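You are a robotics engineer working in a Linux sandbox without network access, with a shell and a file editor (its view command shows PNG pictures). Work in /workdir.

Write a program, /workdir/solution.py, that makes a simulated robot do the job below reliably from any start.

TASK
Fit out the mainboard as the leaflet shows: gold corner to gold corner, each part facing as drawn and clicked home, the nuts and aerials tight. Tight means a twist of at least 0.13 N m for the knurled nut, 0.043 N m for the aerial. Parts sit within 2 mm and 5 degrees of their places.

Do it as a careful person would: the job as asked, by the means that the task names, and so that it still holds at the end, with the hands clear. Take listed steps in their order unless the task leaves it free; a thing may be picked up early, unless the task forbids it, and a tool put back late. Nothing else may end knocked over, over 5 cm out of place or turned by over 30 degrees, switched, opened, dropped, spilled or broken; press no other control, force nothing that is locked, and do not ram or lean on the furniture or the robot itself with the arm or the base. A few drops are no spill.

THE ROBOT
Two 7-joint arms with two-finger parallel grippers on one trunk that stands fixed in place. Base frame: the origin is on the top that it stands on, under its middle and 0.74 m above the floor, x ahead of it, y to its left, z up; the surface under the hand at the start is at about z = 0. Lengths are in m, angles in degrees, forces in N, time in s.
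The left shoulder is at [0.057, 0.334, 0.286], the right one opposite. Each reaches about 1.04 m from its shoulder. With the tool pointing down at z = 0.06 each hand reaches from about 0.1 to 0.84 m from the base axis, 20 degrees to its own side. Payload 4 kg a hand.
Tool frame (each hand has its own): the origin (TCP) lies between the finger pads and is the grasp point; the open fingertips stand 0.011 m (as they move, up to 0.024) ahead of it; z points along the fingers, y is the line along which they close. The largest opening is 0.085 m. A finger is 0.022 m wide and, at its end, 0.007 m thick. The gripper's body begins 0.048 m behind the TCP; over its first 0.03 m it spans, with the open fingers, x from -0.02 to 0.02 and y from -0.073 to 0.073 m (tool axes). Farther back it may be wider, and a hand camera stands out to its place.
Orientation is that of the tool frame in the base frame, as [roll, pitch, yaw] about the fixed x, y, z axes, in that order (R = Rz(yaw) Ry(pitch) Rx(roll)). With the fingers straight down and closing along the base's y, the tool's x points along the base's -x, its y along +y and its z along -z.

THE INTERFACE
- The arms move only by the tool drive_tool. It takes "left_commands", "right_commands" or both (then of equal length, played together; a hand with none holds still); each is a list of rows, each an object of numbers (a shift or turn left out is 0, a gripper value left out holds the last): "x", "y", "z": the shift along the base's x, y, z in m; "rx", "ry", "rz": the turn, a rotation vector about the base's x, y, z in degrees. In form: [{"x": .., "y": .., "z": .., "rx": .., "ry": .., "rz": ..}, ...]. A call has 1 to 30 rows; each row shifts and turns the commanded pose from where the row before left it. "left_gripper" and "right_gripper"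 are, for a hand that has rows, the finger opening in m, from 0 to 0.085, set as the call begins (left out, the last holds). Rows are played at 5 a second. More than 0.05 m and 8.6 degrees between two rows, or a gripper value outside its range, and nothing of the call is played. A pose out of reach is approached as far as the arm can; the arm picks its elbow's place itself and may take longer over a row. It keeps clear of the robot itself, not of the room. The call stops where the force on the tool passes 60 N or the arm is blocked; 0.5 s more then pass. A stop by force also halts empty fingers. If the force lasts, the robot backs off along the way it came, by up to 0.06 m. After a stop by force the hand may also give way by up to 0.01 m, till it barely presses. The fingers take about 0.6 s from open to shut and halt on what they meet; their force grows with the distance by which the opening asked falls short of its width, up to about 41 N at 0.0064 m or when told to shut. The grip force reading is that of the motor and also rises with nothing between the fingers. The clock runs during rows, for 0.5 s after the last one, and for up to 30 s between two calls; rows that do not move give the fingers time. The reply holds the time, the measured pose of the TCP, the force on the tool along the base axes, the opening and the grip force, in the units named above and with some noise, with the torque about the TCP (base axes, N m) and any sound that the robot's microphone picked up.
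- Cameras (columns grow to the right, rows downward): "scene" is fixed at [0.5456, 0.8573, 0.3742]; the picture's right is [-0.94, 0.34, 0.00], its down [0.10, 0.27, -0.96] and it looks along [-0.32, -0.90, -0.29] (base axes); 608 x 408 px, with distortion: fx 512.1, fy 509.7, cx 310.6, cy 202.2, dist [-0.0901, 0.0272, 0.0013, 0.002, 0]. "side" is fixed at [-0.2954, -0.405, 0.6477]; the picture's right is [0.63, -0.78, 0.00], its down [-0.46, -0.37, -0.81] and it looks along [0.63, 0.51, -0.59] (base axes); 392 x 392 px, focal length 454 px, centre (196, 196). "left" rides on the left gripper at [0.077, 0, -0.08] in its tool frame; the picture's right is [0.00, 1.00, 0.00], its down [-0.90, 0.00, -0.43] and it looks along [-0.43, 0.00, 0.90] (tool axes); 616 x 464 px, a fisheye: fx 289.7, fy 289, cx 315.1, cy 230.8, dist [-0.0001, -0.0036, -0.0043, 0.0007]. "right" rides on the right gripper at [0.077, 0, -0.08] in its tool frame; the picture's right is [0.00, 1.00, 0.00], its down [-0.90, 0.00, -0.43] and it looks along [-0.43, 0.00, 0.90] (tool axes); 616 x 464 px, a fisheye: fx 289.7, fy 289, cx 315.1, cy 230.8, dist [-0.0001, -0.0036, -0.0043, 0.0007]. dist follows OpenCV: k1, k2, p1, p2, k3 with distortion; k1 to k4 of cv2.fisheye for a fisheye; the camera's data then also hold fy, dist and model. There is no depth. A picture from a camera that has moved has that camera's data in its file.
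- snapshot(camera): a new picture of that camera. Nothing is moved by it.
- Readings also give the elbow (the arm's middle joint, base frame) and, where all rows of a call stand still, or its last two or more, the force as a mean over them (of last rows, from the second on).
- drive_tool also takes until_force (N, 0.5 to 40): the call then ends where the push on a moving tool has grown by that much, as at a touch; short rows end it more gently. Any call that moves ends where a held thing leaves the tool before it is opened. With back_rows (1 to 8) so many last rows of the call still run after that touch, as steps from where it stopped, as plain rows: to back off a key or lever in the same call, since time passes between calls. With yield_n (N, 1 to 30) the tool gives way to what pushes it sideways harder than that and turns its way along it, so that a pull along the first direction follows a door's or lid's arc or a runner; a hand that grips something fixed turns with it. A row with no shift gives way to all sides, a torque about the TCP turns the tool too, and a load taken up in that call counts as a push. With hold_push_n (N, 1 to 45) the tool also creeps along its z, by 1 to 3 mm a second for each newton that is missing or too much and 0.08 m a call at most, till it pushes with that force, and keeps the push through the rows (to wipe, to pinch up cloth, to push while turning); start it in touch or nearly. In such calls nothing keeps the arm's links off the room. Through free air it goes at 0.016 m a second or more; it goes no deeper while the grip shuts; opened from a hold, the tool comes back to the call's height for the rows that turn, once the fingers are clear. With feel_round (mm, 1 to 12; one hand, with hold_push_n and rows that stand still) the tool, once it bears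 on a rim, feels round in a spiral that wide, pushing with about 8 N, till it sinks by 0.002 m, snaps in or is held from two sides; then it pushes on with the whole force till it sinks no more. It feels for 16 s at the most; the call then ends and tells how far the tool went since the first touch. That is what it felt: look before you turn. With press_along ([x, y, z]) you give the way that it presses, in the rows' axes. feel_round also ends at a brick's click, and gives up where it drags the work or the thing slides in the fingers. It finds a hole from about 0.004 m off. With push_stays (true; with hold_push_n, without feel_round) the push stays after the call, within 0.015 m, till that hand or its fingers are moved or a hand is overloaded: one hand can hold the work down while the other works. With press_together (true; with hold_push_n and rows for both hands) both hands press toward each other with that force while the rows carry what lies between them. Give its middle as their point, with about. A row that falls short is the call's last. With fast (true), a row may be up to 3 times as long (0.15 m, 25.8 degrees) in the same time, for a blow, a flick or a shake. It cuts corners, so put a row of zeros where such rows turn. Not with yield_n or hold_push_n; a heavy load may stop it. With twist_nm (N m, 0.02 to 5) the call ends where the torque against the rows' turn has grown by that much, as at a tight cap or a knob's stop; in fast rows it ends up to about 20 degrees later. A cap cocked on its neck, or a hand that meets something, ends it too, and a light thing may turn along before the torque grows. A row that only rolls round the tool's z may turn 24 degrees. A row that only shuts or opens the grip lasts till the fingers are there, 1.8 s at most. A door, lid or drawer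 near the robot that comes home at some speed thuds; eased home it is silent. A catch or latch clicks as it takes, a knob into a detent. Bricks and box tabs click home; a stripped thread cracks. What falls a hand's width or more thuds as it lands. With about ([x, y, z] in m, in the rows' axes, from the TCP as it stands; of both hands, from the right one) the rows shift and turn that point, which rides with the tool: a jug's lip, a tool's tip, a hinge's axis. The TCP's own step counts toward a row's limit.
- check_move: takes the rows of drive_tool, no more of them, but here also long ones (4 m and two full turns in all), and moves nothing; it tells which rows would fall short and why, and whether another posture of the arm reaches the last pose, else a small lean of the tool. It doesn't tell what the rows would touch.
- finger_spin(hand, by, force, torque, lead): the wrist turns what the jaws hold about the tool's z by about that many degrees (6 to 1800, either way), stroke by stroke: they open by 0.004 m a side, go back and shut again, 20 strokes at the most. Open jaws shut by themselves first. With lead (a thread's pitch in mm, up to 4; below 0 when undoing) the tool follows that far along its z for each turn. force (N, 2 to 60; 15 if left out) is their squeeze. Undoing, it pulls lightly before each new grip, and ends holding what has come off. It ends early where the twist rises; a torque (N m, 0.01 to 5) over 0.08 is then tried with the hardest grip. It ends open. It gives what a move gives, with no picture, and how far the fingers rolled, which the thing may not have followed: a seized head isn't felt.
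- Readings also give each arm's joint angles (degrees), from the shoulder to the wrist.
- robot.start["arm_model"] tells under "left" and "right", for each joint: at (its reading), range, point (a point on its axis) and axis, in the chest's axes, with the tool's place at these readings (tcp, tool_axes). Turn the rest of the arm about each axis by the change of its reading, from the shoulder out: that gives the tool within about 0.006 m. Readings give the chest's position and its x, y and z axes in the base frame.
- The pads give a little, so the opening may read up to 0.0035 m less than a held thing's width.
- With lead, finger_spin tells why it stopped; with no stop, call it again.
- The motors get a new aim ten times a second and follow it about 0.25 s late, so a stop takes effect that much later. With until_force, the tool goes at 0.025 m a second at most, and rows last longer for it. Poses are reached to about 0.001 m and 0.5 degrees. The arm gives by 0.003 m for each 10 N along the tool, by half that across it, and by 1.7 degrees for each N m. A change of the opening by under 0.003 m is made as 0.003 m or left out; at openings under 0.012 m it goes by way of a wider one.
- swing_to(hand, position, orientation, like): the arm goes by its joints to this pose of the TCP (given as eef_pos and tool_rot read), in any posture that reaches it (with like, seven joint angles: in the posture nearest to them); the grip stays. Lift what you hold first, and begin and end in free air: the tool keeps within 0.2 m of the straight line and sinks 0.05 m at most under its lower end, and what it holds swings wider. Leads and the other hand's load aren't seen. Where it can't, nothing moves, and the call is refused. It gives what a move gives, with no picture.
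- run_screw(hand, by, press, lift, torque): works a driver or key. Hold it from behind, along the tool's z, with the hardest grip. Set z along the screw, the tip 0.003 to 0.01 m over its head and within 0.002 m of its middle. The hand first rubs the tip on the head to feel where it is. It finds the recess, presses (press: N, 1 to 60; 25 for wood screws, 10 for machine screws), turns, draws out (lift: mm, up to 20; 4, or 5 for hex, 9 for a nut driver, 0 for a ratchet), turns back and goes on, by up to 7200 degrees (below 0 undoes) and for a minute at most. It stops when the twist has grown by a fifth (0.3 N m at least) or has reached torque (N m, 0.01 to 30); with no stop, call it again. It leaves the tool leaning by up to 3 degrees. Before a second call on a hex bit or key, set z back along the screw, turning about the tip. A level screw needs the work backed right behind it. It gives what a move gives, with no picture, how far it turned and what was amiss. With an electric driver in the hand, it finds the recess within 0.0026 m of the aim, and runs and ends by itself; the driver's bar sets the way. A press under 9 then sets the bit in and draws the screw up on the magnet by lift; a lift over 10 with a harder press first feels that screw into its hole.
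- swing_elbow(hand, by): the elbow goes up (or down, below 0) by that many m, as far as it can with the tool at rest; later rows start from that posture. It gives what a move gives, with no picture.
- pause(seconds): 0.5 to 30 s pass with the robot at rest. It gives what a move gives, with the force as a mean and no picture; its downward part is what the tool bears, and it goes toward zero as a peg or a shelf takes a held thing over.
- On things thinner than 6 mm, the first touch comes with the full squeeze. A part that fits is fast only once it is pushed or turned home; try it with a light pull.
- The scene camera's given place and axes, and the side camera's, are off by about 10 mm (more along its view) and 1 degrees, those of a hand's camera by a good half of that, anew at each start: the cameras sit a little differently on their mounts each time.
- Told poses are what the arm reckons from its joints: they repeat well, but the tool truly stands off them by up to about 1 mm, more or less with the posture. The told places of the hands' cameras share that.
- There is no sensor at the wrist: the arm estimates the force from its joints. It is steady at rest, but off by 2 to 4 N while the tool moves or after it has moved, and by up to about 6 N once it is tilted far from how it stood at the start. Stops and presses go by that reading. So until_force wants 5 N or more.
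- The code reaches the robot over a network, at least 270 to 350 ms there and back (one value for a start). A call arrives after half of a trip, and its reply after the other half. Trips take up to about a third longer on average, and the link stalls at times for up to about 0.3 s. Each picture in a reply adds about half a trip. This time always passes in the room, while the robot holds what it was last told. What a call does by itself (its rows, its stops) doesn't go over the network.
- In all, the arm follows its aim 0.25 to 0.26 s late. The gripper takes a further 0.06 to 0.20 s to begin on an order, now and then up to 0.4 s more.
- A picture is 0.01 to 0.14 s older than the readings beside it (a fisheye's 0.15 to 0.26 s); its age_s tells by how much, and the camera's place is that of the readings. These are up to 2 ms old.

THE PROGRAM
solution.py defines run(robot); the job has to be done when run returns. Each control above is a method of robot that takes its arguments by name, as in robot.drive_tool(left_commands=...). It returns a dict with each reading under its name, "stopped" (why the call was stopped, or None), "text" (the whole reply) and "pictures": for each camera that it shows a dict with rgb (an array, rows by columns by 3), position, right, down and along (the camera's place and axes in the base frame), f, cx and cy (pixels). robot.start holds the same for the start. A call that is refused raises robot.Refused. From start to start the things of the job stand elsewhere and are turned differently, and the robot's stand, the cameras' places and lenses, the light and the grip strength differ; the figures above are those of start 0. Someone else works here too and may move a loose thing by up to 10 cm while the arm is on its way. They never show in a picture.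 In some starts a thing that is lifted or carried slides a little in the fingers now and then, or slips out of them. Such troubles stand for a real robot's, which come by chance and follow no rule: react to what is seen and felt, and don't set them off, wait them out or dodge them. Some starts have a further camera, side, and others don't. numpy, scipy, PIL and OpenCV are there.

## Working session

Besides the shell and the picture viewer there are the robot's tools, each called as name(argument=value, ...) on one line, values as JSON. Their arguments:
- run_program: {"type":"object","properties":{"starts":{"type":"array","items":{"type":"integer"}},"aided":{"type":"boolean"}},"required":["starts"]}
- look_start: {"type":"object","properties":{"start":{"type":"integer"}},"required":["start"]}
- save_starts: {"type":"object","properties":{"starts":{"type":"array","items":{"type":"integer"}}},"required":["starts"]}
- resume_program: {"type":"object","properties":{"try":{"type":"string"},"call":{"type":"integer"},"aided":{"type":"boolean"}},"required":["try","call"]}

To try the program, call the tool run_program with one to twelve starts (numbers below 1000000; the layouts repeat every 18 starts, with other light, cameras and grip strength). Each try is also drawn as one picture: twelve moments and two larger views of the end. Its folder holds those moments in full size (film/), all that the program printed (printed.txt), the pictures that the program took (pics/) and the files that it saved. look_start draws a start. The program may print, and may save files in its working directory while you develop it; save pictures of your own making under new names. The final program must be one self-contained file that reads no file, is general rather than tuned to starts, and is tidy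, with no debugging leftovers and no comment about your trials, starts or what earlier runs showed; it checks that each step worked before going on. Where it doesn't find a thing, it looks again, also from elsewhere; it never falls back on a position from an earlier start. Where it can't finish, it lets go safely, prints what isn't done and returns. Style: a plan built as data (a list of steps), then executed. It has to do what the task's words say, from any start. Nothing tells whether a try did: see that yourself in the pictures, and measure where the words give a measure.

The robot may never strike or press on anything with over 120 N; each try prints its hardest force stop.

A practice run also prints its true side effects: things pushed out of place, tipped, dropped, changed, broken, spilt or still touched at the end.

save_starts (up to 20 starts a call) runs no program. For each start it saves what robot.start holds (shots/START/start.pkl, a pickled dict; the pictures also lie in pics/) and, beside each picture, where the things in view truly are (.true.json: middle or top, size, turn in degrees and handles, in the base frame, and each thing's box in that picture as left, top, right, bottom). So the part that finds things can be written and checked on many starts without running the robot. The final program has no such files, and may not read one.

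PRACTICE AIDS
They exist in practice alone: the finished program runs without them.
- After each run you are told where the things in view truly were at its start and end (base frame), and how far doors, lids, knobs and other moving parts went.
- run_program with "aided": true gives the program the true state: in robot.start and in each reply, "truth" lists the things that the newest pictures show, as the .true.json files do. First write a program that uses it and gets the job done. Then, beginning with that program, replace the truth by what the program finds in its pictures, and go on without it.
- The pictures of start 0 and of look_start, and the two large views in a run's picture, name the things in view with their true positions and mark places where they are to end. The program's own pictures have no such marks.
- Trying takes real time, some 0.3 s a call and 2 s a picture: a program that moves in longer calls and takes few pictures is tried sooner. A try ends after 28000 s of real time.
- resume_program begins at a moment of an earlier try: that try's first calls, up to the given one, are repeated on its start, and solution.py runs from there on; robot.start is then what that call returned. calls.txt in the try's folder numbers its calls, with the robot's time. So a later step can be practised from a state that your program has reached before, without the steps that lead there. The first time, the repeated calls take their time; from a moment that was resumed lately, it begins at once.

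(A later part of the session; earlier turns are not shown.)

```bash
cd /workdir && cat src/50_see.py src/55_find.py
```

```text
# ---------------------------------------------------------------- pictures

NOMINAL_MOUNT = pose_of([0.077, 0.0, -0.0795], Rotation.from_euler("xyz", [-25.5, 0, 90], degrees=True).as_matrix())
TONE_SCALE = np.float32(4096)


def likeness(tints, colours):
    """How well pixels (lightness and chroma) match colours, from 0 to 1."""
    matches = []
    for band in range(2):
        a0, b0, a1, b1, width, dark, light, weight = np.moveaxis(COLOUR_TABLE[colours, band], -1, 0)
        a, b, da, db = tints[..., 1] - a0, tints[..., 2] - b0, a1 - a0, b1 - b0
        along = np.clip((a * da + b * db) / (da * da + db * db), 0, 1)
        shade = np.maximum(np.maximum(dark - tints[..., 0], tints[..., 0] - light), 0) / 0.2
        matches.append(weight * np.exp(-0.5 * (((a - along * da) ** 2 + (b - along * db) ** 2) / width ** 2 + shade ** 2)))
    return np.maximum(*matches)


def without_glare(tints):
    """Give the colours back the depth that the lamp's sheen takes from the wood around them."""
    small = cv2.resize(tints, None, fx=0.25, fy=0.25, interpolation=cv2.INTER_AREA)
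    pallor = small[..., 1:] @ NEUTRAL / (NEUTRAL @ NEUTRAL)
    wooden = np.linalg.norm(small[..., 1:] - pallor[..., None] * NEUTRAL, axis=2) < 0.04
    wooden &= (pallor < 0.62) & (small[..., 0] > -0.3)
    wooden = cv2.erode(wooden.astype(np.float32), np.ones((3, 3)))
    sheen = cv2.GaussianBlur(wooden * pallor, (0, 0), 6) / (cv2.GaussianBlur(wooden, (0, 0), 6) + 0.03)
    sheen = cv2.resize(np.clip(sheen, 0, 0.5), tints.shape[1::-1])
    return np.dstack([tints[..., 0], NEUTRAL + (tints[..., 1:] - NEUTRAL) / (1 - sheen[..., None])])


def log_channels(rgb, blur, floor):
    logs = np.log(cv2.GaussianBlur(rgb.astype(np.float32), (0, 0), blur) + floor)
    return np.dstack([logs.mean(2), logs[..., 0] - logs[..., 1], logs[..., 1] - logs[..., 2]])


class Eye:
    """A hand's camera: its lens, how it sits on the gripper, and how it shows the table's wood."""

    def __init__(self, hand, picture):
        self.hand = hand
        self.focal = np.float32([picture["f"], picture["fy"]])
        self.centre = np.float32([picture["cx"], picture["cy"]])
        self.bend = [float(k) for k in picture["dist"]]
        self.mount = NOMINAL_MOUNT
        self.casts = []

    def stretch(self, angle):
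        square = angle * angle
        return 1 + square * (self.bend[0] + square * (self.bend[1] + square * (self.bend[2] + square * self.bend[3])))

    def pixels(self, points):
        radius = np.hypot(points[..., 0], points[..., 1]) + 1e-9
        angle = np.minimum(np.arctan2(radius, points[..., 2]), 1.5)
        return points[..., :2] * (angle * self.stretch(angle) / radius)[..., None] * self.focal + self.centre

    def rays(self, pixels):
        flat = (pixels - self.centre) / self.focal
        radius = angle = np.linalg.norm(flat, axis=-1) + 1e-9
        for _ in range(4):
            angle = radius / self.stretch(angle)
        return np.concatenate([flat * (np.sin(angle) / radius)[..., None], np.cos(angle)[..., None]], -1)

    def wood_in(self, channels):
        """The wood's lightness in this picture and its chroma in this camera."""
        samples = channels[20:380:4, 70:550:4].reshape(-1, 3)
        samples = samples[samples[:, 0] > np.percentile(samples[:, 0], 30)]
        chroma = np.array([0.17, 0.31])
        for width in (0.08, 0.06, 0.04, 0.03, 0.03, 0.03):
            weights = np.exp(-0.5 * ((samples[:, 1:] - chroma) ** 2).sum(1) / width ** 2) + 1e-9
            chroma = weights @ samples[:, 1:] / weights.sum()
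        self.casts.append([*chroma, weights.mean()])
        casts = np.array(self.casts)
        return np.r_[weights @ samples[:, 0] / weights.sum(), np.average(casts[:, :2], 0, casts[:, 2] ** 2)]


class View:
    """One picture, with the pose and opening of the hand that took it."""

    def __init__(self, eye, picture, tcp, opening):
        axes = Rotation.from_matrix(np.array([picture["right"], picture["down"], picture["along"]]).T).as_matrix()
        self.eye = eye
        self.tool = pose_of(tcp, axes @ NOMINAL_MOUNT[:3, :3].T)
        self.fingers = gripper(self.tool, opening, with_camera=False)
        self.tones = np.int16(TONE_SCALE * log_channels(picture["rgb"], 0.7, 22))
        channels = log_channels(picture["rgb"], 0.8, 5)
        self.tints = np.float16(without_glare(channels - eye.wood_in(channels).astype(np.float32)))
        rows, columns = self.tints.shape[:2]
        grid = np.dstack(np.meshgrid(np.arange(columns), np.arange(rows)))
        self.lit = np.linalg.norm(grid - eye.centre, axis=2) < 1.02 * eye.focal[0]
        self.lit[:5] = self.lit[-5:] = self.lit[:, :5] = self.lit[:, -5:] = False
        coarse = grid[4::8, 4::8]
        hidden = self.fingers.shape.hides(eye.mount[:3, 3], apply(eye.mount, eye.rays(coarse.reshape(-1, 2))))
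        hidden = cv2.dilate(hidden.reshape(coarse.shape[:2]).astype(np.uint8), np.ones((3, 3), np.uint8))
        self.clear = self.lit & (cv2.resize(hidden, (columns, rows), interpolation=cv2.INTER_NEAREST) == 0)
        self.stale = np.zeros_like(self.lit)

    def compare(self, earlier, exempt):
        """Mark as stale what an earlier view from this pose showed alike, but not where the exempt bodies were."""
        grid = np.dstack(np.indices(self.lit.shape)[::-1])
        sources = np.float32(earlier.pixels(apply(self.camera, self.camera[2, 3] * self.eye.rays(grid))))
        before, now = cv2.remap(earlier.tones, sources, None, cv2.INTER_LINEAR) / TONE_SCALE, self.tones / TONE_SCALE
        now -= np.median((now - before)[self.clear], axis=0)
        near = np.ones((3, 3), np.uint8)
        excess = np.maximum(np.maximum(cv2.erode(before, near) - now, now - cv2.dilate(before, near)), 0)
        changed = cv2.morphologyEx(np.uint8(cv2.GaussianBlur(excess, (0, 0), 1) @ [0.5, 1, 1] > 0.03), cv2.MORPH_CLOSE, np.ones((5, 5)))
        self.stale = (changed == 0) & ~self.covered_by(exempt)

    def maps(self, colours):
        """For each of the colours how well each pixel matches it (up to 255), somewhat blurred."""
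        tints = np.moveaxis(np.moveaxis(self.tints, 2, 0).astype(np.float32, "C"), 0, 2)
        return np.uint8([255 * cv2.GaussianBlur(likeness(tints, colour), (0, 0), 0.8) for colour in colours])

    @property
    def camera(self):
        return self.tool @ self.eye.mount

    def pixels(self, points):
        return self.eye.pixels(apply(inv(self.camera), points))

    def index(self, pixels):
        rows, columns = self.lit.shape
        return (np.clip(pixels[..., 1] + 0.5, 0, rows - 1).astype(int),
                np.clip(pixels[..., 0] + 0.5, 0, columns - 1).astype(int))

    def shows(self, points, bodies):
        """Which points are in the picture with neither the fingers nor one of the bodies before them."""
        eye = self.camera[:3, 3]
        seen = self.lit[self.index(self.pixels(points))]
        sight = unit(eye - points)
        ends = points + 0.6 * MM * sight
        for body in (self.fingers, *bodies):
            near = seen & (np.linalg.norm(np.cross(sight, middle_of(body) - eye), axis=1) < body.shape.radius)
            if near.any():
                back = inv(body.pose)
                seen[near] = ~body.shape.hides(apply(back, eye), apply(back, ends[near]))
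        return seen

    def covered_by(self, bodies):
        """The pixels that the bodies take up."""
        mask = np.zeros(self.lit.shape, np.uint8)
        for shape, pose in bodies:
            for block in shape.blocks:
                between = (block[:, None] + block[None]).reshape(-1, 3) / 2 if len(block) <= 8 else block
                cv2.fillConvexPoly(mask, cv2.convexHull(np.int32(np.rint(self.pixels(apply(pose, between))))), 1)
        return mask > 0


# ---------------------------------------------------------------- fitting a shape to pictures

Fit = namedtuple("Fit", "pose score outline colour spread")


def edge_candidates(view, body, others, reach):
    """For each edge sample in sight: where it is, how it moves in the picture, and the picture's edges nearby."""
    edges, turned = body.shape.edges, body.pose[:3, :3].T
    points = apply(body.pose, edges.points)
    sight = unit(view.camera[:3, 3] - points)
    first, second = edges.first @ turned, edges.second @ turned
    facing = np.c_[(first * sight).sum(1), (second * sight).sum(1)]
    contour = facing.min(1) <= 0
    rows = np.flatnonzero((facing.max(1) > 0) & (contour | ((first * second).sum(1) < 0.5)))
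    rows = rows[view.shows(points[rows], [body, *others])]
    if not len(rows):
        return None
    points, contour = points[rows], contour[rows]
    pixels = view.pixels(points)
    motion = np.stack([view.pixels(points + step) - pixels for step in np.eye(3) * 1e-5], 2) / 1e-5
    along = np.einsum("nij,nj->ni", motion, edges.tangents[rows] @ turned)
    weights = np.linalg.norm(along, axis=1) / np.linalg.norm(motion, axis=(1, 2)) * np.where(contour, 1.4, 0.6)
    along = unit(along)
    across = along[:, ::-1] * [1, -1]
    across *= np.sign(np.einsum("ni,nij,nj->n", across, motion, (first + second)[rows]) + 1e-9)[:, None]
    steps = np.arange(-reach - 2, reach + 2.1, 0.5)
    line = (pixels[:, None] + across[:, None] * steps[:, None]).astype(np.float32)
    profiles = [cv2.remap(view.tones, line + np.float32(k * along[:, None]), None, cv2.INTER_LINEAR) / TONE_SCALE
                for k in (-1.5, 0, 1.5)]
    slope = np.linalg.norm(gaussian_filter1d(sum(profiles) / 3, 1.2, axis=1, order=1) * 2, axis=2)
    askew = np.linalg.norm(profiles[2] - profiles[0], axis=2)[:, 4:-4] / 3
    before, here, after = slope[:, 3:-5], slope[:, 4:-4], slope[:, 5:-3]
    offsets = steps[4:-4] + np.clip(0.25 * (before - after) / np.minimum(before + after - 2 * here, -1e-9), -0.3, 0.3)
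    match = likeness(view.tints[view.index(line)], edges.colours[rows][:, None])
    backing = 0.3 + 0.7 * match[:, :-8] * np.where(contour[:, None], 1 - 0.4 * match[:, 8:], 1)
    strength = ((here >= before) & (here > after)) * here ** 2 / (here ** 2 + 0.035 ** 2 + 4 * askew ** 2) * backing
    return points, np.einsum("ni,nij->nj", across, motion), offsets, strength, weights


def gather_edges(views, body, others, reach):
    found = [edge_candidates(view, body, others, reach) for view in views]
    found = [group for group in found if group]
    return [np.concatenate(column) for column in zip(*found)] if found else None


def colour_agreement(views, body, others):
    """How much of the skin in sight shows its colour; small marks count for more than their area."""
    skin, hits, areas = body.shape.skin, np.zeros(len(COLOURS)), np.zeros(len(COLOURS))
    points, normals = apply(body.pose, skin.points), skin.normals @ body.pose[:3, :3].T
    for view in views:
        facing = (normals * unit(view.camera[:3, 3] - points)).sum(1)
        rows = np.flatnonzero(facing > 0.15)
        rows = rows[::1 + len(rows) // 900]
        rows = rows[view.shows(points[rows], [body, *others])]
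        match = likeness(view.tints[view.index(view.pixels(points[rows]))], skin.colours[rows])
        hits += np.bincount(skin.colours[rows], facing[rows] * match, len(COLOURS))
        areas += np.bincount(skin.colours[rows], facing[rows], len(COLOURS))
    if not areas.any():
        return 0.0
    return np.exp(np.average(np.log(0.1 + 0.9 * hits / (areas + 1e-9)), weights=np.sqrt(areas)))


def refine(body, views, slack, others=(), reaches=(5, 3), frame=None):
    """Move a body till its edges lie on the pictures' edges.

    slack is how far it may well be off: three shifts (mm) and three turns (degrees) in the axes of frame,
    by default the base's axes at the body's middle."""
    frame = shift(*middle_of(body)) if frame is None else frame
    prior = np.diag(1 / np.r_[np.multiply(slack[:3], MM), np.radians(slack[3:])] ** 2)
    twist, pose = np.zeros(6), body.pose
    for reach in reaches:
        found = gather_edges(views, Body(body.shape, pose), others, reach)
        if found is None:
            return Fit(body.pose, 0.0, 0.0, 0.0, np.array(slack, float))
        points, gradients, offsets, strength, weights = found
        gradients = gradients @ frame[:3, :3]
        jacobian = np.c_[gradients, np.cross(apply(inv(frame), points) - twist[:3], gradients)]
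        step = np.zeros(6)
        for width in np.geomspace(0.7 * reach, 0.7, 7):
            misses = offsets - (jacobian @ step)[:, None]
            votes = strength * np.exp(-0.5 * (misses / width) ** 2)
            votes *= (weights / (votes.sum(1) + 0.25))[:, None]
            information = (jacobian.T * votes.sum(1)) @ jacobian / 2 + prior
            step += np.linalg.solve(information, jacobian.T @ (votes * misses).sum(1) / 2 - prior @ (twist + step))
        twist += step
        pose = frame @ twist_pose(twist) @ inv(frame) @ body.pose
    support = (strength * np.exp(-0.5 * (offsets - (jacobian @ step)[:, None]) ** 2 / 0.9 ** 2)).max(1)
    outline = weights @ support / (weights.sum() + 2)
    colour = colour_agreement(views, Body(body.shape, pose), others)
    spread = np.sqrt(np.diag(np.linalg.inv(information))) / np.repeat([MM, np.radians(1)], 3)
    return Fit(pose, np.sqrt(outline * colour), outline, colour, spread)


# ---------------------------------------------------------------- searching for a shape

CHANCE = np.random.default_rng(0)
SETTLED = (0, 0, 0.6, 1, 1, 0)
Sighting = namedtuple("Sighting", "rank fit rest")


class Scan:
    """A view made ready for a search: known bodies are left out; floors and what is stale count as bare table."""

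    def __init__(self, view, shapes, known=(), floors=()):
        self.eye, self.camera, self.pixels, self.index = view.eye, view.camera, view.pixels, view.index
        self.clear = view.clear & ~view.covered_by(known)
        colours = sorted({WOOD, *(solid.colour for shape in shapes for solid in shape.solids)})
        self.maps, self.layer = view.maps(colours), np.searchsorted(colours, range(len(COLOURS)))
        self.maps[:, view.stale] //= 4
        self.maps[self.layer[WOOD], view.stale | view.covered_by(floors)] = 255

    def match(self, colours, rows, columns):
        return self.maps[self.layer[colours], rows, columns] / np.float32(255)


def view_weights(views, points, count):
    """For each point, weights for the few views that show it largest."""
    weights = np.array([view.clear[view.index(view.pixels(points))]
                        / np.linalg.norm(points - view.camera[:3, 3], axis=1) ** 2 for view in views])
    return np.where(weights >= np.sort(weights, 0)[-min(count, len(views))], weights, 0)


def best_views(views, point, count):
    return [view for view, weight in zip(views, view_weights(views, point[None], count)[:, 0]) if weight > 0]


def glance_at(scan, shape, poses, samples):
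    local = (inv(scan.camera) @ poses).astype(np.float32)
    rotations, offsets = local[:, None, :3, :3], local[:, None, None, :3, 3]
    nearest = (np.float32(-(offsets @ rotations)[:, 0, 0] - shape.middle) @ np.float32(DIRECTIONS.T)).argmax(1)
    points, colours = (table[nearest, :, :samples] for table in shape.sketches)
    rows, columns = scan.index(scan.eye.pixels(points @ rotations.transpose(0, 1, 3, 2) + offsets))
    seen, matches = scan.clear[rows, columns], scan.match(colours, rows, columns)
    matches[:, 1] = (1 - matches[:, 1]) * (0.3 + 0.7 * scan.match(WOOD, rows[:, 1], columns[:, 1]))
    return ((seen * matches).sum(2) / (0.85 * seen.sum(2) + 0.15 * samples)).prod(1)


def glance(shape, poses, scans, count=4, samples=64):
    """A quick score for many poses at once: the skin shows its colours, and at the outline the wood begins."""
    weights = view_weights(scans, poses[:, :3, :3] @ shape.middle + poses[:, :3, 3], count)
    scores = np.zeros(len(poses))
    for scan, weight in zip(scans, weights):
        if weight.any():
            scores[weight > 0] += weight[weight > 0] * glance_at(scan, shape, poses[weight > 0], samples)
    return scores / (weights.sum(0) + 1)


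def proposals(shape, rest, scans, centre, radius):
    """Likely poses for a shape that stands in a rest within a radius of a place."""
    step, middle = 1.3 * shape.halo, apply(rest, shape.middle)
    lever = np.linalg.norm(apply(rest, shape.corners)[:, :2] - middle[:2], axis=1).max()
    spots = np.mgrid[-radius:radius:step, -radius:radius:step].reshape(2, -1).T
    spots = spots[np.linalg.norm(spots, axis=1) < radius] + centre[:2]
    spots = np.c_[spots, np.full(len(spots), middle[2])]
    weights, colours = view_weights(scans, spots, 4), np.setdiff1d(shape.skin.colours, SHINY)[:, None]
    matches = (weight * scan.match(colours, *scan.index(scan.pixels(spots))).max(0) for scan, weight in zip(scans, weights))
    spots = spots[sum(matches) > 0.35 * (weights.sum(0) + 1)]
    found = [np.zeros((0, 4, 4))]
    for yaw in np.linspace(0, 360, int(4.5 * lever / step), endpoint=False) if len(spots) else ():
        poses = np.tile(turn("z", yaw) @ shift(*-middle) @ rest, (len(spots), 1, 1))
        poses[:, :3, 3] += spots
        found.append(poses[np.argsort(-glance(shape, poses, scans, 2, 16))[:60]])
    return np.concatenate(found)


def distinct(shape, poses, scans, count):
    """The best poses with their quick scores, each well away from the better ones."""
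    middles, scores, chosen = poses[:, :3, :3] @ shape.middle + poses[:, :3, 3], glance(shape, poses, scans), []
    while len(chosen) < count and scores.max(initial=0) > 0:
        best = scores.argmax()
        chosen.append((scores[best], poses[best]))
        scores[np.linalg.norm(middles - middles[best], axis=1) < min(0.025, shape.radius)] = 0
    return chosen


def polish(body, scans, slack):
    """Climb to the best quick score by ever smaller random steps; slack as for refine."""
    shape, pose = body
    for scale in (1.0, 0.7, 0.45, 0.3, 0.2):
        steps = CHANCE.normal(size=(120, 6)) * np.r_[np.multiply(slack[:3], MM), np.radians(slack[3:])] * scale
        steps[0] = 0
        moves, middle = np.tile(np.eye(4), (len(steps), 1, 1)), apply(pose, shape.middle)
        moves[:, :3, :3], moves[:, :3, 3] = Rotation.from_rotvec(steps[:, 3:]).as_matrix(), middle + steps[:, :3]
        poses = moves @ shift(*-middle) @ pose
        pose = poses[glance(shape, poses, scans).argmax()]
    return pose


def look_alikes(body):
    """The poses in which a body's bounding box fills the same room, the same side up."""
    shape, pose = body
    up = np.abs(pose[2, :3]).argmax()
    first, second = np.delete(shape.size, up)
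    return [pose @ shift(*shape.middle) @ turn("xyz"[up], angle) @ shift(*-shape.middle)
            for angle in range(0, 360, 90 if abs(first - second) < 0.3 * max(first, second) else 180)]


def search(rests, views, centre, radius, others=(), floors=()):
    """Sightings of a thing near a place, best first; it may lie on the floors, and the others may hide it."""
    scans, sightings = [Scan(view, [rest.shape for rest in rests], others, floors) for view in views], []
    guesses = [(score, pose, rest) for rest in rests
               for score, pose in distinct(rest.shape, proposals(rest.shape, rest.pose, scans, centre, radius), scans, 8)]
    for _, pose, rest in sorted(guesses, key=lambda guess: -guess[0])[:16]:
        shape, (rise, tilt) = rest.shape, rest.play
        slack = np.array([shape.halo / MM, shape.halo / MM, rise, tilt, tilt, np.degrees(shape.halo / shape.radius)])
        chosen = best_views(views, apply(pose, shape.middle), 4)
        starts = [polish(Body(shape, alike), scans, slack) for alike in look_alikes(Body(shape, pose))]
        fit = max((refine(Body(shape, start), chosen, slack + SETTLED, [*others, *floors]) for start in starts),
                  key=lambda fit: fit.score)
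        sightings.append(Sighting(np.sqrt(fit.score * glance(shape, fit.pose[None], scans)[0]), fit, rest))
    return sorted(sightings, key=lambda sighting: -sighting.rank)


def calibrate(eye, views, board):
    """Find how a camera sits on its hand from views of the board; gives the board's fit in them."""
    marks = BOARD.edges.points[::40]
    for slack, reaches in (((12, 12, 12, 2, 2, 2), (9, 6, 4, 3)), ((2, 2, 2, 0.5, 0.5, 0.5), (3, 2))):
        sightings = []
        for view in views:
            seen = view.clear[view.index(view.pixels(apply(board, marks)))]
            if seen.mean() > 0.7:
                start = polish(Body(BOARD, board), [Scan(view, [BOARD])], (8, 8, 5, 0, 0, 2)) if slack[0] > 5 else board
                fit = refine(Body(BOARD, start), [view], slack, reaches=reaches)
                sightings.append((fit.score, view, marks[seen], view.pixels(apply(fit.pose, marks[seen]))))
        sightings = [sighting for sighting in sightings if sighting[0] > 0.75 * max(each[0] for each in sightings)]
        if len(sightings) < 3:
            raise Trouble("too few good views of the board")
        flat = shift(*board[:2, 3]) @ turn("z", yaw_of(board))

        def misses(x):
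            mount, pose = NOMINAL_MOUNT @ twist_pose(x[:6]), flat @ twist_pose(x[6:])
            errors = [(eye.pixels(apply(inv(view.tool @ mount) @ pose, points)) - pixels).ravel()
                      for _, view, points, pixels in sightings]
            return np.concatenate([*errors, x[:6] / 0.005, x[8:11] / [0.0002, 0.0005, 0.0005]])

        solution = least_squares(misses, np.zeros(12), loss="soft_l1", x_scale=0.01).x
        eye.mount, board = NOMINAL_MOUNT @ twist_pose(solution[:6]), flat @ twist_pose(solution[6:])
    return refine(Body(BOARD, board), [sighting[1] for sighting in sightings], (1, 1, 1, 0.3, 0.3, 0.3), reaches=(2,))
```

```bash
cd /workdir && cat src/60_rig.py src/40_things.py; cat tools/dev.py tools/drop.py tools/lost.py tools/lib.py; cat tmp/q3.py tmp/q6.py
```

```text
# ---------------------------------------------------------------- moving the arms

SAFE_HEIGHT, SWING_HEIGHT = 0.21, 0.33
STILL = {"x": 0.0}
MISHAPS = ("left the tool", "was blocked", "passed its limit")
PARKED = {"left": shift(0.30, 0.56, 0.36) @ turn("z", 220) @ DOWN, "right": shift(0.30, -0.56, 0.36) @ turn("z", 140) @ DOWN}


def line(start, end, winding=0, step=0.045, angle=8.0):
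    """Poses that lead from start to end; winding adds whole turns (degrees) about the upright."""
    quaternion = Rotation.from_matrix(end[:3, :3] @ start[:3, :3].T).as_quat()
    spin = (np.degrees(2 * np.arctan2(quaternion[2], quaternion[3])) + 180) % 360 - 180 + winding
    lean = pose_twist(inv(start) @ turn("z", -spin) @ end) * [0, 0, 0, 1, 1, 1]
    way = end[:3, 3] - start[:3, 3]
    count = int(np.ceil(max(np.linalg.norm(way) / step, (abs(spin) + np.degrees(np.linalg.norm(lean))) / angle, 0.01)))
    return [pose_of(start[:3, 3] + part * way, (turn("z", part * spin) @ start @ twist_pose(part * lean))[:3, :3])
            for part in np.arange(1, count + 1) / count]


def rows_through(poses):
    steps = [np.r_[b[:3, 3] - a[:3, 3], np.degrees(pose_twist(b @ inv(a))[3:])] for a, b in zip(poses, poses[1:])]
    return [dict(zip(("x", "y", "z", "rx", "ry", "rz"), step.tolist())) for step in steps]


def at_least(pose, height):
    return raised(pose, max(0.0, height - pose[2, 3]))


def over_the_top(start, end, winding, **pace):
    up, over = at_least(start, SAFE_HEIGHT), at_least(end, SAFE_HEIGHT)
    return line(start, up, **pace) + line(up, over, winding, **pace) + line(over, end, **pace)


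class Rig:
    """The robot: its latest readings, its moves and the cameras on its hands."""

    def __init__(self, robot):
        self.robot = robot
        self.reading = robot.start
        self.chains = {hand: Chain(robot.start, hand) for hand in HANDS}
        self.eyes = {hand: Eye(hand, robot.start["pictures"][hand]) for hand in HANDS}
        self.busy = None

    def pose(self, hand):
        return tool_pose(self.reading, hand)

    def width(self, hand):
        return self.reading[hand + "_gripper_width"]

    def joints(self, hand):
        return np.radians(self.reading[hand + "_joint angles"])

    def call(self, control, **arguments):
        try:
            self.reading = getattr(self.robot, control)(**arguments)
        except self.robot.Refused as refusal:
            raise Trouble(f"{control} was refused: {refusal}") from refusal
        if any(words in (self.reading["stopped"] or "") for words in MISHAPS):
            raise Trouble(self.reading["stopped"].partition(";")[0])
        return self.reading

    def drive(self, hand, rows, **options):
        for first in range(0, len(rows), 30):
            if self.call("drive_tool", **{hand + "_commands": rows[first:first + 30]}, **options)["stopped"]:
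                break
        return self.reading

    def grip(self, hand, opening):
        return self.drive(hand, [STILL], **{hand + "_gripper": float(np.clip(opening, 0, 0.085))})

    def move(self, hand, target, step=0.03, **options):
        start = self.pose(hand)
        return self.drive(hand, rows_through([start, *line(start, target, step=step)]) + [STILL], **options)

    def settle(self, hand, target):
        """Take out what the joints' friction leaves of a move."""
        for _ in range(4):
            self.expect(hand, target, 50, 15)
            distance, angle = apart(self.pose(hand), target)
            if distance < 0.4 * MM and angle < 0.4:
                break
            self.move(hand, target)

    def expect(self, hand, target, mm=5, degrees=3):
        distance, angle = apart(self.pose(hand), target)
        if distance > mm * MM or angle > degrees:
            raise Trouble(f"the {hand} hand is {distance / MM:.0f} mm and {angle:.0f} degrees from where it should be")

    def route(self, hand, start, joints, end):
        """Which way round to turn on the way to a pose, and the posture that this ends in."""
        chain, options = self.chains[hand], []
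        for winding in (0, 360, -360):
            poses = over_the_top(start, end, winding, step=0.2, angle=35)
            if len(poses) < 18:
                posture = chain.follow(joints, poses)
                options.append((min(chain.strain(posture[None])[0], 50) + 0.02 * len(poses), winding, posture))
        return min(options, key=lambda option: option[0])[1:]

    def can_visit(self, hand, stations):
        """Whether the arm can go to these poses one after the other without meeting the robot or a stop."""
        poses, joints = [self.pose(hand)], self.joints(hand)
        for station in stations:
            winding, joints = self.route(hand, poses[-1], joints, station)
            poses += over_the_top(poses[-1], station, winding, step=0.6, angle=80)
        return self.can_follow(hand, poses[1:])

    def can_follow(self, hand, poses):
        poses = [self.pose(hand), *poses[::-1][::1 + len(poses) // 30][::-1]]
        try:
            return "fall short" not in self.robot.check_move(**{hand + "_commands": rows_through(poses)})["text"]
        except self.robot.Refused:
            return False

    def swing_over(self, hand, target):
        """Take the hand over a pose by the arm's joints, into the posture that suits that pose best."""
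        posture = self.chains[hand].postures(target)[0][0]
        height = SWING_HEIGHT if np.abs(posture - self.joints(hand))[:6].max() > 0.7 else SAFE_HEIGHT
        if self.pose(hand)[2, 3] < height - 0.01:
            self.move(hand, at_least(self.pose(hand), height), step=0.045)
        over = at_least(target, height)
        self.call("swing_to", hand=hand, position=over[:3, 3].tolist(), like=np.degrees(posture).tolist(),
                  orientation=Rotation.from_matrix(over[:3, :3]).as_euler("xyz", degrees=True).tolist())

    def get_ready(self, hand, stations, opening=None):
        """Swing over the first of the poses, set the fingers, and tell whether the arm can visit them all from there."""
        try:
            self.swing_over(hand, stations[0])
            if opening and abs(self.width(hand) - opening) > 2 * MM:
                self.grip(hand, opening)
        except Trouble:
            return False
        return self.can_visit(hand, stations)

    def follow(self, hand, poses):
        self.drive(hand, rows_through([self.pose(hand), *poses]))
        self.expect(hand, poses[-1])

    def travel(self, hand, target):
        """Up, across and down to a pose in free air."""
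        winding, _ = self.route(hand, self.pose(hand), self.joints(hand), target)
        self.follow(hand, over_the_top(self.pose(hand), target, winding))

    def park(self, hand):
        if apart(self.pose(hand), PARKED[hand])[0] > 0.01:
            self.swing_over(hand, PARKED[hand])

    def clear_way(self, hand):
        """Take the other arm out of this one's way."""
        self.park(OTHER[hand])
        self.busy = hand

    def look(self, hand):
        self.call("pause", seconds=0.5)
        picture = self.robot.snapshot(camera=hand)["pictures"][hand]
        return View(self.eyes[hand], picture, self.pose(hand)[:3, 3], self.width(hand))


# ---------------------------------------------------------------- the things of the job (mm)
# The board's origin is under the middle of its stand. A part's origin is under its middle, and its
# axes are the board's once it is fitted.

BOARD = Shape([
    box(span(0, 270), span(0, 190), (0, 6.5), "grey"),
    box((-125, 78), span(0, 170), (16, 17.6), "green"),
    *walls(span(-62, 48.7), span(16, 48.7), (17.6, 24.5), 3.8, "white"),
    box(span(-62, 42), span(16, 42), (17.6, 21.8), "white", sharp=False),
    box(span(-62, 35.3), span(16, 35.3), (21.8, 22), "gold"),
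    *[rod((-62, y), 3, (17.6, 42), "metal", sharp=False) for y in (-42, 74)],
    *[box(span(x, 8.3), (-56.5, 80.3), (17.6, 25), "black") for x in (0, 25)],
    *[box(span(x, 7.4), (80.3, 84.7), (17.6, 29.6), "white") for x in (0, 25)],
    *walls(span(63, 16.7), span(35, 57.8), (17.6, 30), 2.8, "white"),
    box(span(63, 12), span(35, 53), (17.6, 20), "white", sharp=False),
    box(span(63, 20), span(-32.5, 25), (17.6, 22.6), "metal"),
    box(span(-60.4, 92), span(-73, 9.8), (17.6, 27), "blue"),
    box(span(-114, 22), span(22.2, 104), (17.6, 33.6), "metal"),
    *[rod((-114, y), 3, (33.6, 42), "gold") for y in (-12, 62)],
    box(span(110, 30), span(-55, 30), (6.5, 19.6), "grey"),
    box(span(110, 15), span(-55, 9.3), (19.6, 27.7), "metal"),
    box(span(110, 13), span(40, 77), (6.5, 26), "black"),
], 5)
FITTINGS = Shape(BOARD.solids[2:], 20)

PROCESSOR = Shape([
    box(span(0, 40), span(0, 40), (0, 1.6), "green"),
    box(span(0, 35), span(0, 35), (1.6, 6), "white"),
    prism([(-17, -17), (-6, -17), (-17, -6)], (6, 6.1), "gold", sharp=False),
], 2.5)

HEAT_SINK = Shape([
    box(span(0, 35), span(0, 35), (0, 3), "orange"),
    box(span(0, 18), span(0, 134), (3, 5), "metal"),
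    box(span(0, 54), span(0, 54), (5, 32), "metal"),
    *[box(span(x, 3), span(y, 3), (32, 38), "metal", sharp=False) for x in (-20, 20) for y in (-20, 20)],
], 4)

NUT = Shape([
    rod((0, 0), 6.5, (0, 17), "metal"),
    rod((0, 0), 10, (17, 28), "metal"),
    *[rod((0, 0), radius, span(z, 0.1), "shiny", sharp=False) for radius, z in ((6.5, -0.05), (10, 16.95), (10, 28.05))],
], 2.5)

FAN = Shape([
    box(span(0, 50), span(0, 50), (0, 14), "black"),
    rod((0, 0), 8, (14, 14.6), "orange"),
    rod((0, 0), 8, (-0.1, 0), "dull", sharp=False),
], 3.5)

MEMORY = Shape([
    box(span(0, 1.6), span(0, 128), (0, 6), "gold"),
    box(span(0, 7.2), (-65.5, 50.5), (6, 34), "red"),
    box(span(0, 7.2), (50.5, 65.5), (6, 34), "white"),
], 3.5)

POWER_MODULE = Shape([
    box(span(0, 10), span(0, 51), (0, 12), "white"),
    box(span(0, 10), span(0, 49.6), (12, 38), "gold"),
    *[box(span(0, 10.2), span(y, 10), (20, 30.5), "grey") for y in (-15, 0, 15)],
], 3)

CARD = Shape([
    box(span(-7, 84), span(6.45, 1.6), (0, 9), "gold"),
    box((-67, 68), span(6.45, 1.6), (9, 64), "blue"),
    box(span(0, 105), (-7.25, 5.65), (13, 61), "blue"),
    box((-68, -67), (-7.25, 8.5), (9, 68), "any"),
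    rod((37, 14.5), 19.5, (-7.5, -7.25), "dull", axis=1),
    rod((37, -14.5), 19.5, (7.25, 7.4), "navy", axis=1, sharp=False),
], 4.5)

STICK = Shape([box(span(0, 9), span(0, 4), (0, 7), "any"), box(span(0, 15.8), span(0, 6.8), (7, 42), "orange")], 2.5)

DRIVE = Shape([
    box(span(0, 7), span(0, 70), (0, 100), "mirror"),
    box(span(0, 7), span(0, 70), (100, 100.1), "metal", sharp=False),
    box((-3.6, -3.5), span(0, 58), (30, 91.5), "teal"),
], 4.5)

AERIAL = Shape([rod((0, 0), 6, (0, 10), "gold"), rod((0, 0), 6, (10, 70), "black")], 3.5)


# ================= development harness
import pickle as _pk, time as _time
np.set_printoptions(precision=2, suppress=True, linewidth=190)
_LOG = open('log.txt', 'a')
_N = [0]
def log(*a):
    print(*a, file=_LOG, flush=True)
_look = Rig.look
def _dev_look(self, hand):
    self.call("pause", seconds=0.5)
    reply = self.robot.snapshot(camera=hand); picture = reply["pictures"][hand]
    view = View(self.eyes[hand], picture, self.pose(hand)[:3, 3], self.width(hand))
    view.number = _N[0]; _N[0] += 1; view.truth = reply.get("truth")
    _pk.dump(dict(pic=picture, hand=hand, truth=reply.get('truth'), mount=self.eyes[hand].mount, rd={k: v for k, v in self.reading.items() if k not in ('pictures', 'truth')}), open(f'v{view.number:03d}.pkl', 'wb'))
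    log(f'  look {view.number} {hand}')
    return view
Rig.look = _dev_look
_call = Rig.call
def _dev_call(self, control, **a):
    r = _call(self, control, **a)
    hand = a.get('hand') or next((h for h in HANDS if h + '_commands' in a), None)
    if hand:
        t = [l[:170] for l in r["text"].split("\n") if not l.startswith(("left_", "right_", "chest", "clock", "truth")) and "joints allow" not in l]
        opts = {k: v for k, v in a.items() if 'commands' not in k and k not in ('hand', 'position', 'orientation', 'like')}
        log(f"    {r['clock']:.0f} {control[:5]} {hand[0]} n{len(a.get(hand + '_commands', ()))} {opts or ''} p{(np.array(r[hand + '_eef_pos']) * 1000).round(1)} q{np.round(r[hand + '_joint angles']).astype(int)} Fz{r[hand + '_contact_force'][2]} w{r[hand + '_gripper_width'] * 1000:.1f}", '|'.join(t).replace("the force on the tool changed by as much as was asked; the commanded pose now lies on the row's line, as far along as the tool got", "UF"))
    return r
Rig.call = _dev_call
_KN={'processor':'processor','heat sink':'heat sink','knurled nut':'knurled nut','small fan':'fan','memory module':'memory module','power module':'power module','graphics card':'graphics card','boot stick':'boot stick','solid-state drive':'drive','aerial':'aerial'}
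def _err(kind, pose, view):
    m = apply(pose, kind.shape.middle)
    ts = [t for t in getattr(view, 'truth', None) or () if _KN.get(t['name']) == kind.name]
    if not ts: return f'at {(m*1000).round(1)}'
    t = min(ts, key=lambda t: np.linalg.norm(m - t['centre']))
    return f"at {(m*1000).round(0)} err {((m - t['centre'])*1000).round(1)} yaw {(yaw_of(pose) - t['yaw'] + 180) % 360 - 180:.0f} tilt {np.degrees(np.arccos(np.clip(pose[2,2],-1,1))):.0f}/{t['tilt']}"
def trace(what, *a):
    if what == 'find':
        kind, guess, sightings, views = a
        s = sightings[0] if sightings else None
        log(f"FIND {kind.name} v{[v.number for v in views]} guess {guess.rank:.2f}" if guess else f"FIND {kind.name} v{[v.number for v in views]}", f"close {s.rank:.2f} o{s.fit.outline:.2f} c{s.fit.colour:.2f} {_err(kind, s.fit.pose, views[-1])}" if s else 'none')
    elif what == 'fit':
        tag, kind, fit, view = a
        log(f"FIT {tag} {kind.name} v{view.number} s{fit.score:.2f} o{fit.outline:.2f} c{fit.colour:.2f} {_err(kind, fit.pose, view)}")
    else:
        log(what.upper(), *a)
_again = Bench.find_again
def _dev_again(self, part, seat):
    _pk.dump(dict(board=self.board, heights=self.heights, lost=self.parts.index(part), seat=seat, overview=[v.number for v in self.overview], first=_N[0],
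                  parts=[(p.kind.name, p.pose, p.seat, p.holder and p.holder.pose, p.lost_near, p.was and p.was.pose) for p in self.parts]), open(f'lost{_N[0]:03d}.pkl', 'wb'))
    t = _time.process_time()
    found = _again(self, part, seat)
    log("FOUND" if found else "NOTFOUND", part.kind.name, f"{_time.process_time() - t:.0f}s", _err(part.kind, part.pose, self.recent[0]) if found else "")
    return found
Bench.find_again = _dev_again


# ---- forced drops (development only)
import random as _rnd
_DROPPED = set()
_carry = Job.carry
_R = _rnd.Random()
def _drop_carry(self, target):
    rig, hold = self.rig, self.hold
    if id(hold.part) in _DROPPED or (hold.aim == "pass" and _R.random() < 0.5):
        return _carry(self, target)
    _DROPPED.add(id(hold.part))
    follow = rig.follow
    def broken(hand, path):
        rig.follow = follow
        k = _R.randrange(len(path) - 1)
        if k: rig.drive(hand, rows_through([rig.pose(hand), *path[:k]]))
        width = rig.width(hand)
        rig.drive(hand, rows_through(path[max(k - 1, 0):k + 2]), **{hand + "_gripper": min(0.085, width + 0.008)})
        log("DROP", hold.part.kind.name, k, len(path), (middle_of(self.held_body()) * 1000).round(), rig.reading["text"].partition("heard:")[2][:60].replace("\n", " "))
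        rig.call("pause", seconds=1)
        rig.grip(hand, hold.part.kind.shut * MM)
        raise Trouble("forced drop")
    rig.follow = broken
    _carry(self, target)
Job.carry = _drop_carry
def run(robot):
    job = Job(robot)
    _R.seed(int(robot.start["left_eef_pos"][0] * 1e4))
    undone = []
    for step in PLAN:
        if not job.carry_out(step):
            undone.append(step); log("FAILED", step.kind)
            with suppress(Trouble): job.regroup()
            if len(undone) == 3: break
    job.finish()
    print("Not done: " + ", ".join(step.kind for step in undone) if undone else "All parts are fitted.")
exec(open('/workdir/tmp/q3.py').read().split("if __name__")[0])
import re
def cases(*dirs):
    "first loss after each drop / real slip"
    out=[]
    for d in dirs:
        L=open(d+'/log.txt').read().split('\n'); armed=False; c=None; n=0
        for l in L:
            m=re.match(r'  look (\d+)',l)
            if m: n=int(m[1])+1
            if l.startswith('DROP') or ('TROUBLE' in l and 'left the tool' in l): armed=True
            m=re.match(r'AGAIN (\d+) (\d+)',l)
            if m and armed:
                armed=False; c=dict(d=d,n=int(m[1]),again=[],close=[])
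                if os.path.exists(f"{d}/lost{c['n']:03d}.pkl"): out.append(c)
            if m and c is not None and not c['close']: c['again'].append((int(m[1]),int(m[2])))
            m=re.match(r'FIND (.*?) v\[(.*?)\]',l)
            if m and c is not None: c['close'].append([int(x) for x in m[2].split(',')])
            if l.startswith(('FOUND','NOTFOUND')): c=None
    return out
def setup(c):
    b,p,L=restore(c['d'],c['n']); nums=sorted({n for a in c['again'] for n in a}|{n for k in c['close'] for n in k}|set(range(0,16,5)))
    V={v.number:v for v in load(c['d'],nums)}
    for v in V.values(): pass
    for n,o in c['again']: V[n].compare(V[o],[p.was]*bool(p.was))
    ts=[t for v in V.values() if v.number>=c['n'] for t in v.truth or () if KN.get(t['name'])==p.kind.name]
    known=[middle_of(x) for x in b.bodies(but=p) if x.shape is p.kind.shape]
    ts=[t for t in ts if all(np.linalg.norm(k-t['centre'])>0.008 for k in known)] or ts
    t=min(ts,key=lambda t:np.linalg.norm((np.array(t['centre'])-p.lost_near)[:2]))
    c['name']=f"{c['d'][5:8]}_{c['d'].split('start')[1]}/{c['n']} {p.kind.name[:6]}"
    return b,p,L,[V[n] for n,o in c['again']],[[V[n] for n in k] for k in c['close']],t,V
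def err(p,pose,t):
    m=apply(pose,p.kind.shape.middle); return np.linalg.norm(m-t['centre'])*1000, np.degrees(np.arccos(np.clip(pose[2,2],-1,1)))-t['tilt']
import glob,pickle,sys,time
sys.path.insert(0,'/workdir/tools')
from mont import mont
for _f in sorted(glob.glob('/workdir/src/*.py')): exec(compile(open(_f).read(),_f,'exec'))
np.set_printoptions(precision=2,suppress=True,linewidth=190)
CAL8={'right':np.array([-2.8315,-4.7833,-2.6204,-4.4176,6.6179,2.6875])/1000,'left':np.array([5.2659,3.846,10.6876,-0.6184,8.8816,-4.9653])/1000}
OFF8={'right':np.array([1.448,-1.018,-.334])/1000,'left':np.array([.154,.53,.03])/1000}
B8=shift(0.317,-0.003)@turn('z',-93.03)@shift_mm(-0.6,-0.15)
_eyes={}
def view8(f,h):
    d=pickle.load(open('/workdir/runs/'+f+'.pkl','rb')); pic=d['pic']; rd=d['rd']
    if h not in _eyes: _eyes[h]=Eye(pic); _eyes[h].mount=NOMINAL_MOUNT@twist_pose(CAL8[h])
    if h+'_eef_pos' in rd: p=rd[h+'_eef_pos']; w=rd[h+'_gripper_width']
    else: p=np.array(pic['position'])-OFF8[h]-np.array([pic['right'],pic['down'],pic['along']]).T@NOMINAL_MOUNT[:3,:3].T@NOMINAL_MOUNT[:3,3]; w=.085
    v=View(_eyes[h],pic,p,w); v.rgb=pic['rgb']; v.rd=rd; return v
def draw(v,bodies,others=(),size=None,at=None,zoom=2,gam=0.75,cols=((0,255,0),(255,0,255),(0,255,255),(255,255,0))):
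    im=(255*(v.rgb[...,::-1]/255)**gam).astype(np.uint8); H,W=im.shape[:2]
    if size is None: x0,y0,w,h=0,0,W,H
    else:
        c=v.pixels(middle_of(bodies[0]) if at is None else np.array(at)); w,h=size if hasattr(size,'__len__') else (size,size)
        x0=int(np.clip(c[0]-w/2,0,W-w)); y0=int(np.clip(c[1]-h/2,0,H-h))
    im=cv2.resize(im[y0:y0+h,x0:x0+w],None,fx=zoom,fy=zoom,interpolation=cv2.INTER_CUBIC)
    for k,b in enumerate(bodies):
        keep=v.fingers
        if b is v.fingers: v.fingers=Body(b.shape,shift(9,9,9))
        e=edge_candidates(v,b,[o for o in [*bodies,*others] if o is not b],2); v.fingers=keep
        if e is None: continue
        for p in (v.pixels(e[0])-[x0,y0]+.5)*zoom-.5: cv2.circle(im,(int(round(p[0]*8)),int(round(p[1]*8))),7,cols[k%len(cols)],-1,cv2.LINE_AA,3)
    return im
from truth import truth
import os
def rundir(s): return sorted(glob.glob(f'/workdir/runs/*_start{s}'))[-1]
def load(d,numbers=None,cal=True):
    "views of a run folder; mounts from cal file if there"
    eyes={}; out=[]
    files=sorted(glob.glob(d+'/v*.pkl')) if numbers is None else [f'{d}/v{n:03d}.pkl' for n in numbers]
    for f in files:
        r=pickle.load(open(f,'rb')); h=r['hand']
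        if h not in eyes: eyes[h]=Eye(h,r['pic'])
        eyes[h].mount=r['mount']
        v=View(eyes[h],r['pic'],r['rd'][h+'_eef_pos'],r['rd'][h+'_gripper_width']); v.rgb=r['pic']['rgb']; v.rd=r['rd']; v.hand=h; v.truth=r['truth']; v.number=int(f[-7:-4]); out.append(v)
    if cal and os.path.exists(d+'/cal.pkl'):
        c=pickle.load(open(d+'/cal.pkl','rb'))
        for h in eyes: eyes[h].mount=c[h][0]
    return out
def sdir(s): return glob.glob(f'/workdir/runs/01[789]_start{s}')[0]
def tw(T): return pose_twist(T)*np.repeat([1000,180/np.pi],3)
SH={'processor':'PROCESSOR','heat sink':'HEAT_SINK','knurled nut':'NUT','small fan':'FAN','memory module':'MEMORY','power module':'POWER_MODULE','graphics card':'CARD','boot stick':'STICK','solid-state drive':'DRIVE','aerial':'AERIAL'}
def true_bodies(s,things=None):
    out=[]
    for t in things or truth(s%18):
        if t['name'] not in SH: continue
        S=globals()[SH[t['name']]]; c=np.array(t['centre'])
        if t['tilt']<45: R=[turn('z',t['yaw'])]
        elif S is NUT: R=[turn('z',t['yaw']+a)@turn('y',90) for a in (0,90,180,270)]
        else: R=[turn('z',t['yaw']+a)@turn('y',90) for a in (0,90,180,270)]
        out.append((t['name'],[Body(S,shift(*c)@r@shift(*-S.middle)) for r in R]))
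    return out
KN={'processor':'processor','heat sink':'heat sink','knurled nut':'knurled nut','small fan':'fan','memory module':'memory module','power module':'power module','graphics card':'graphics card','boot stick':'boot stick','solid-state drive':'drive','aerial':'aerial'}
exec(open('/workdir/tools/lib.py').read())
def trace(*a): pass
class R: pass
def restore(d,n,s=None):
    L=pickle.load(open(f'{d}/lost{n:03d}.pkl','rb')); s=int(d.split('start')[1])
    robot=R(); robot.start=pickle.load(open(f'/workdir/shots/{s%18}/start.pkl','rb')); rig=Rig(robot); b=Bench(rig,[])
    b.board=L['board']; b.heights=L['heights']
    for name,pose,seat,holder,near,was in L['parts']:
        K=KINDS[name]; h=[r.holder for r in K.rests if r.holder]
        b.parts.append(Part(K,pose,seat,None if holder is None else Body(h[0],holder),near,None if was is None else Body(K.shape,was)))
    return b,b.parts[L['lost']],L
if __name__=='__main__':
    d='runs/031_start12'; print(glob.glob(d+'/lost*'))
    b,p,L=restore(d,54); pl=Planner(b)
    for q in b.parts:
        if q.kind.name=='knurled nut': q.pose=q.was.pose
    for q in b.parts:
        if q.kind.name=='knurled nut':
            for k in pl.picks(q,shift_mm(-62,-42,33))[:6]: print(f'{k.cost:.1f}',k.way.hand,k.way.pose[:3,3],k.way.pose[:3,2],k.way.pose[:3,0],k.aim)
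exec(open('/workdir/tools/lost.py').read())
C=cases(*sorted(glob.glob('runs/035_*'))); print(len(C)); ims=[]
for k in map(int,sys.argv[1:]):
    c=C[k]; b,p,L,A,K,t,V=setup(c); row=[]
    for v in A[:2]:
        row.append(draw(v,[],size=170,at=t['centre'],zoom=2)); keep=v.rgb; v.rgb=np.where(v.stale[...,None],keep//4,keep); row.append(draw(v,[],size=170,at=t['centre'],zoom=2))
    cv2.putText(row[0],c['name'],(3,14),0,0.5,(0,255,255),1); ims.append(np.hstack(row))
cv2.imwrite('tmp/a.png',np.vstack(ims))
for k,c in enumerate(C): print(k,c['d'][-2:],c['n'],end=' | ')
```

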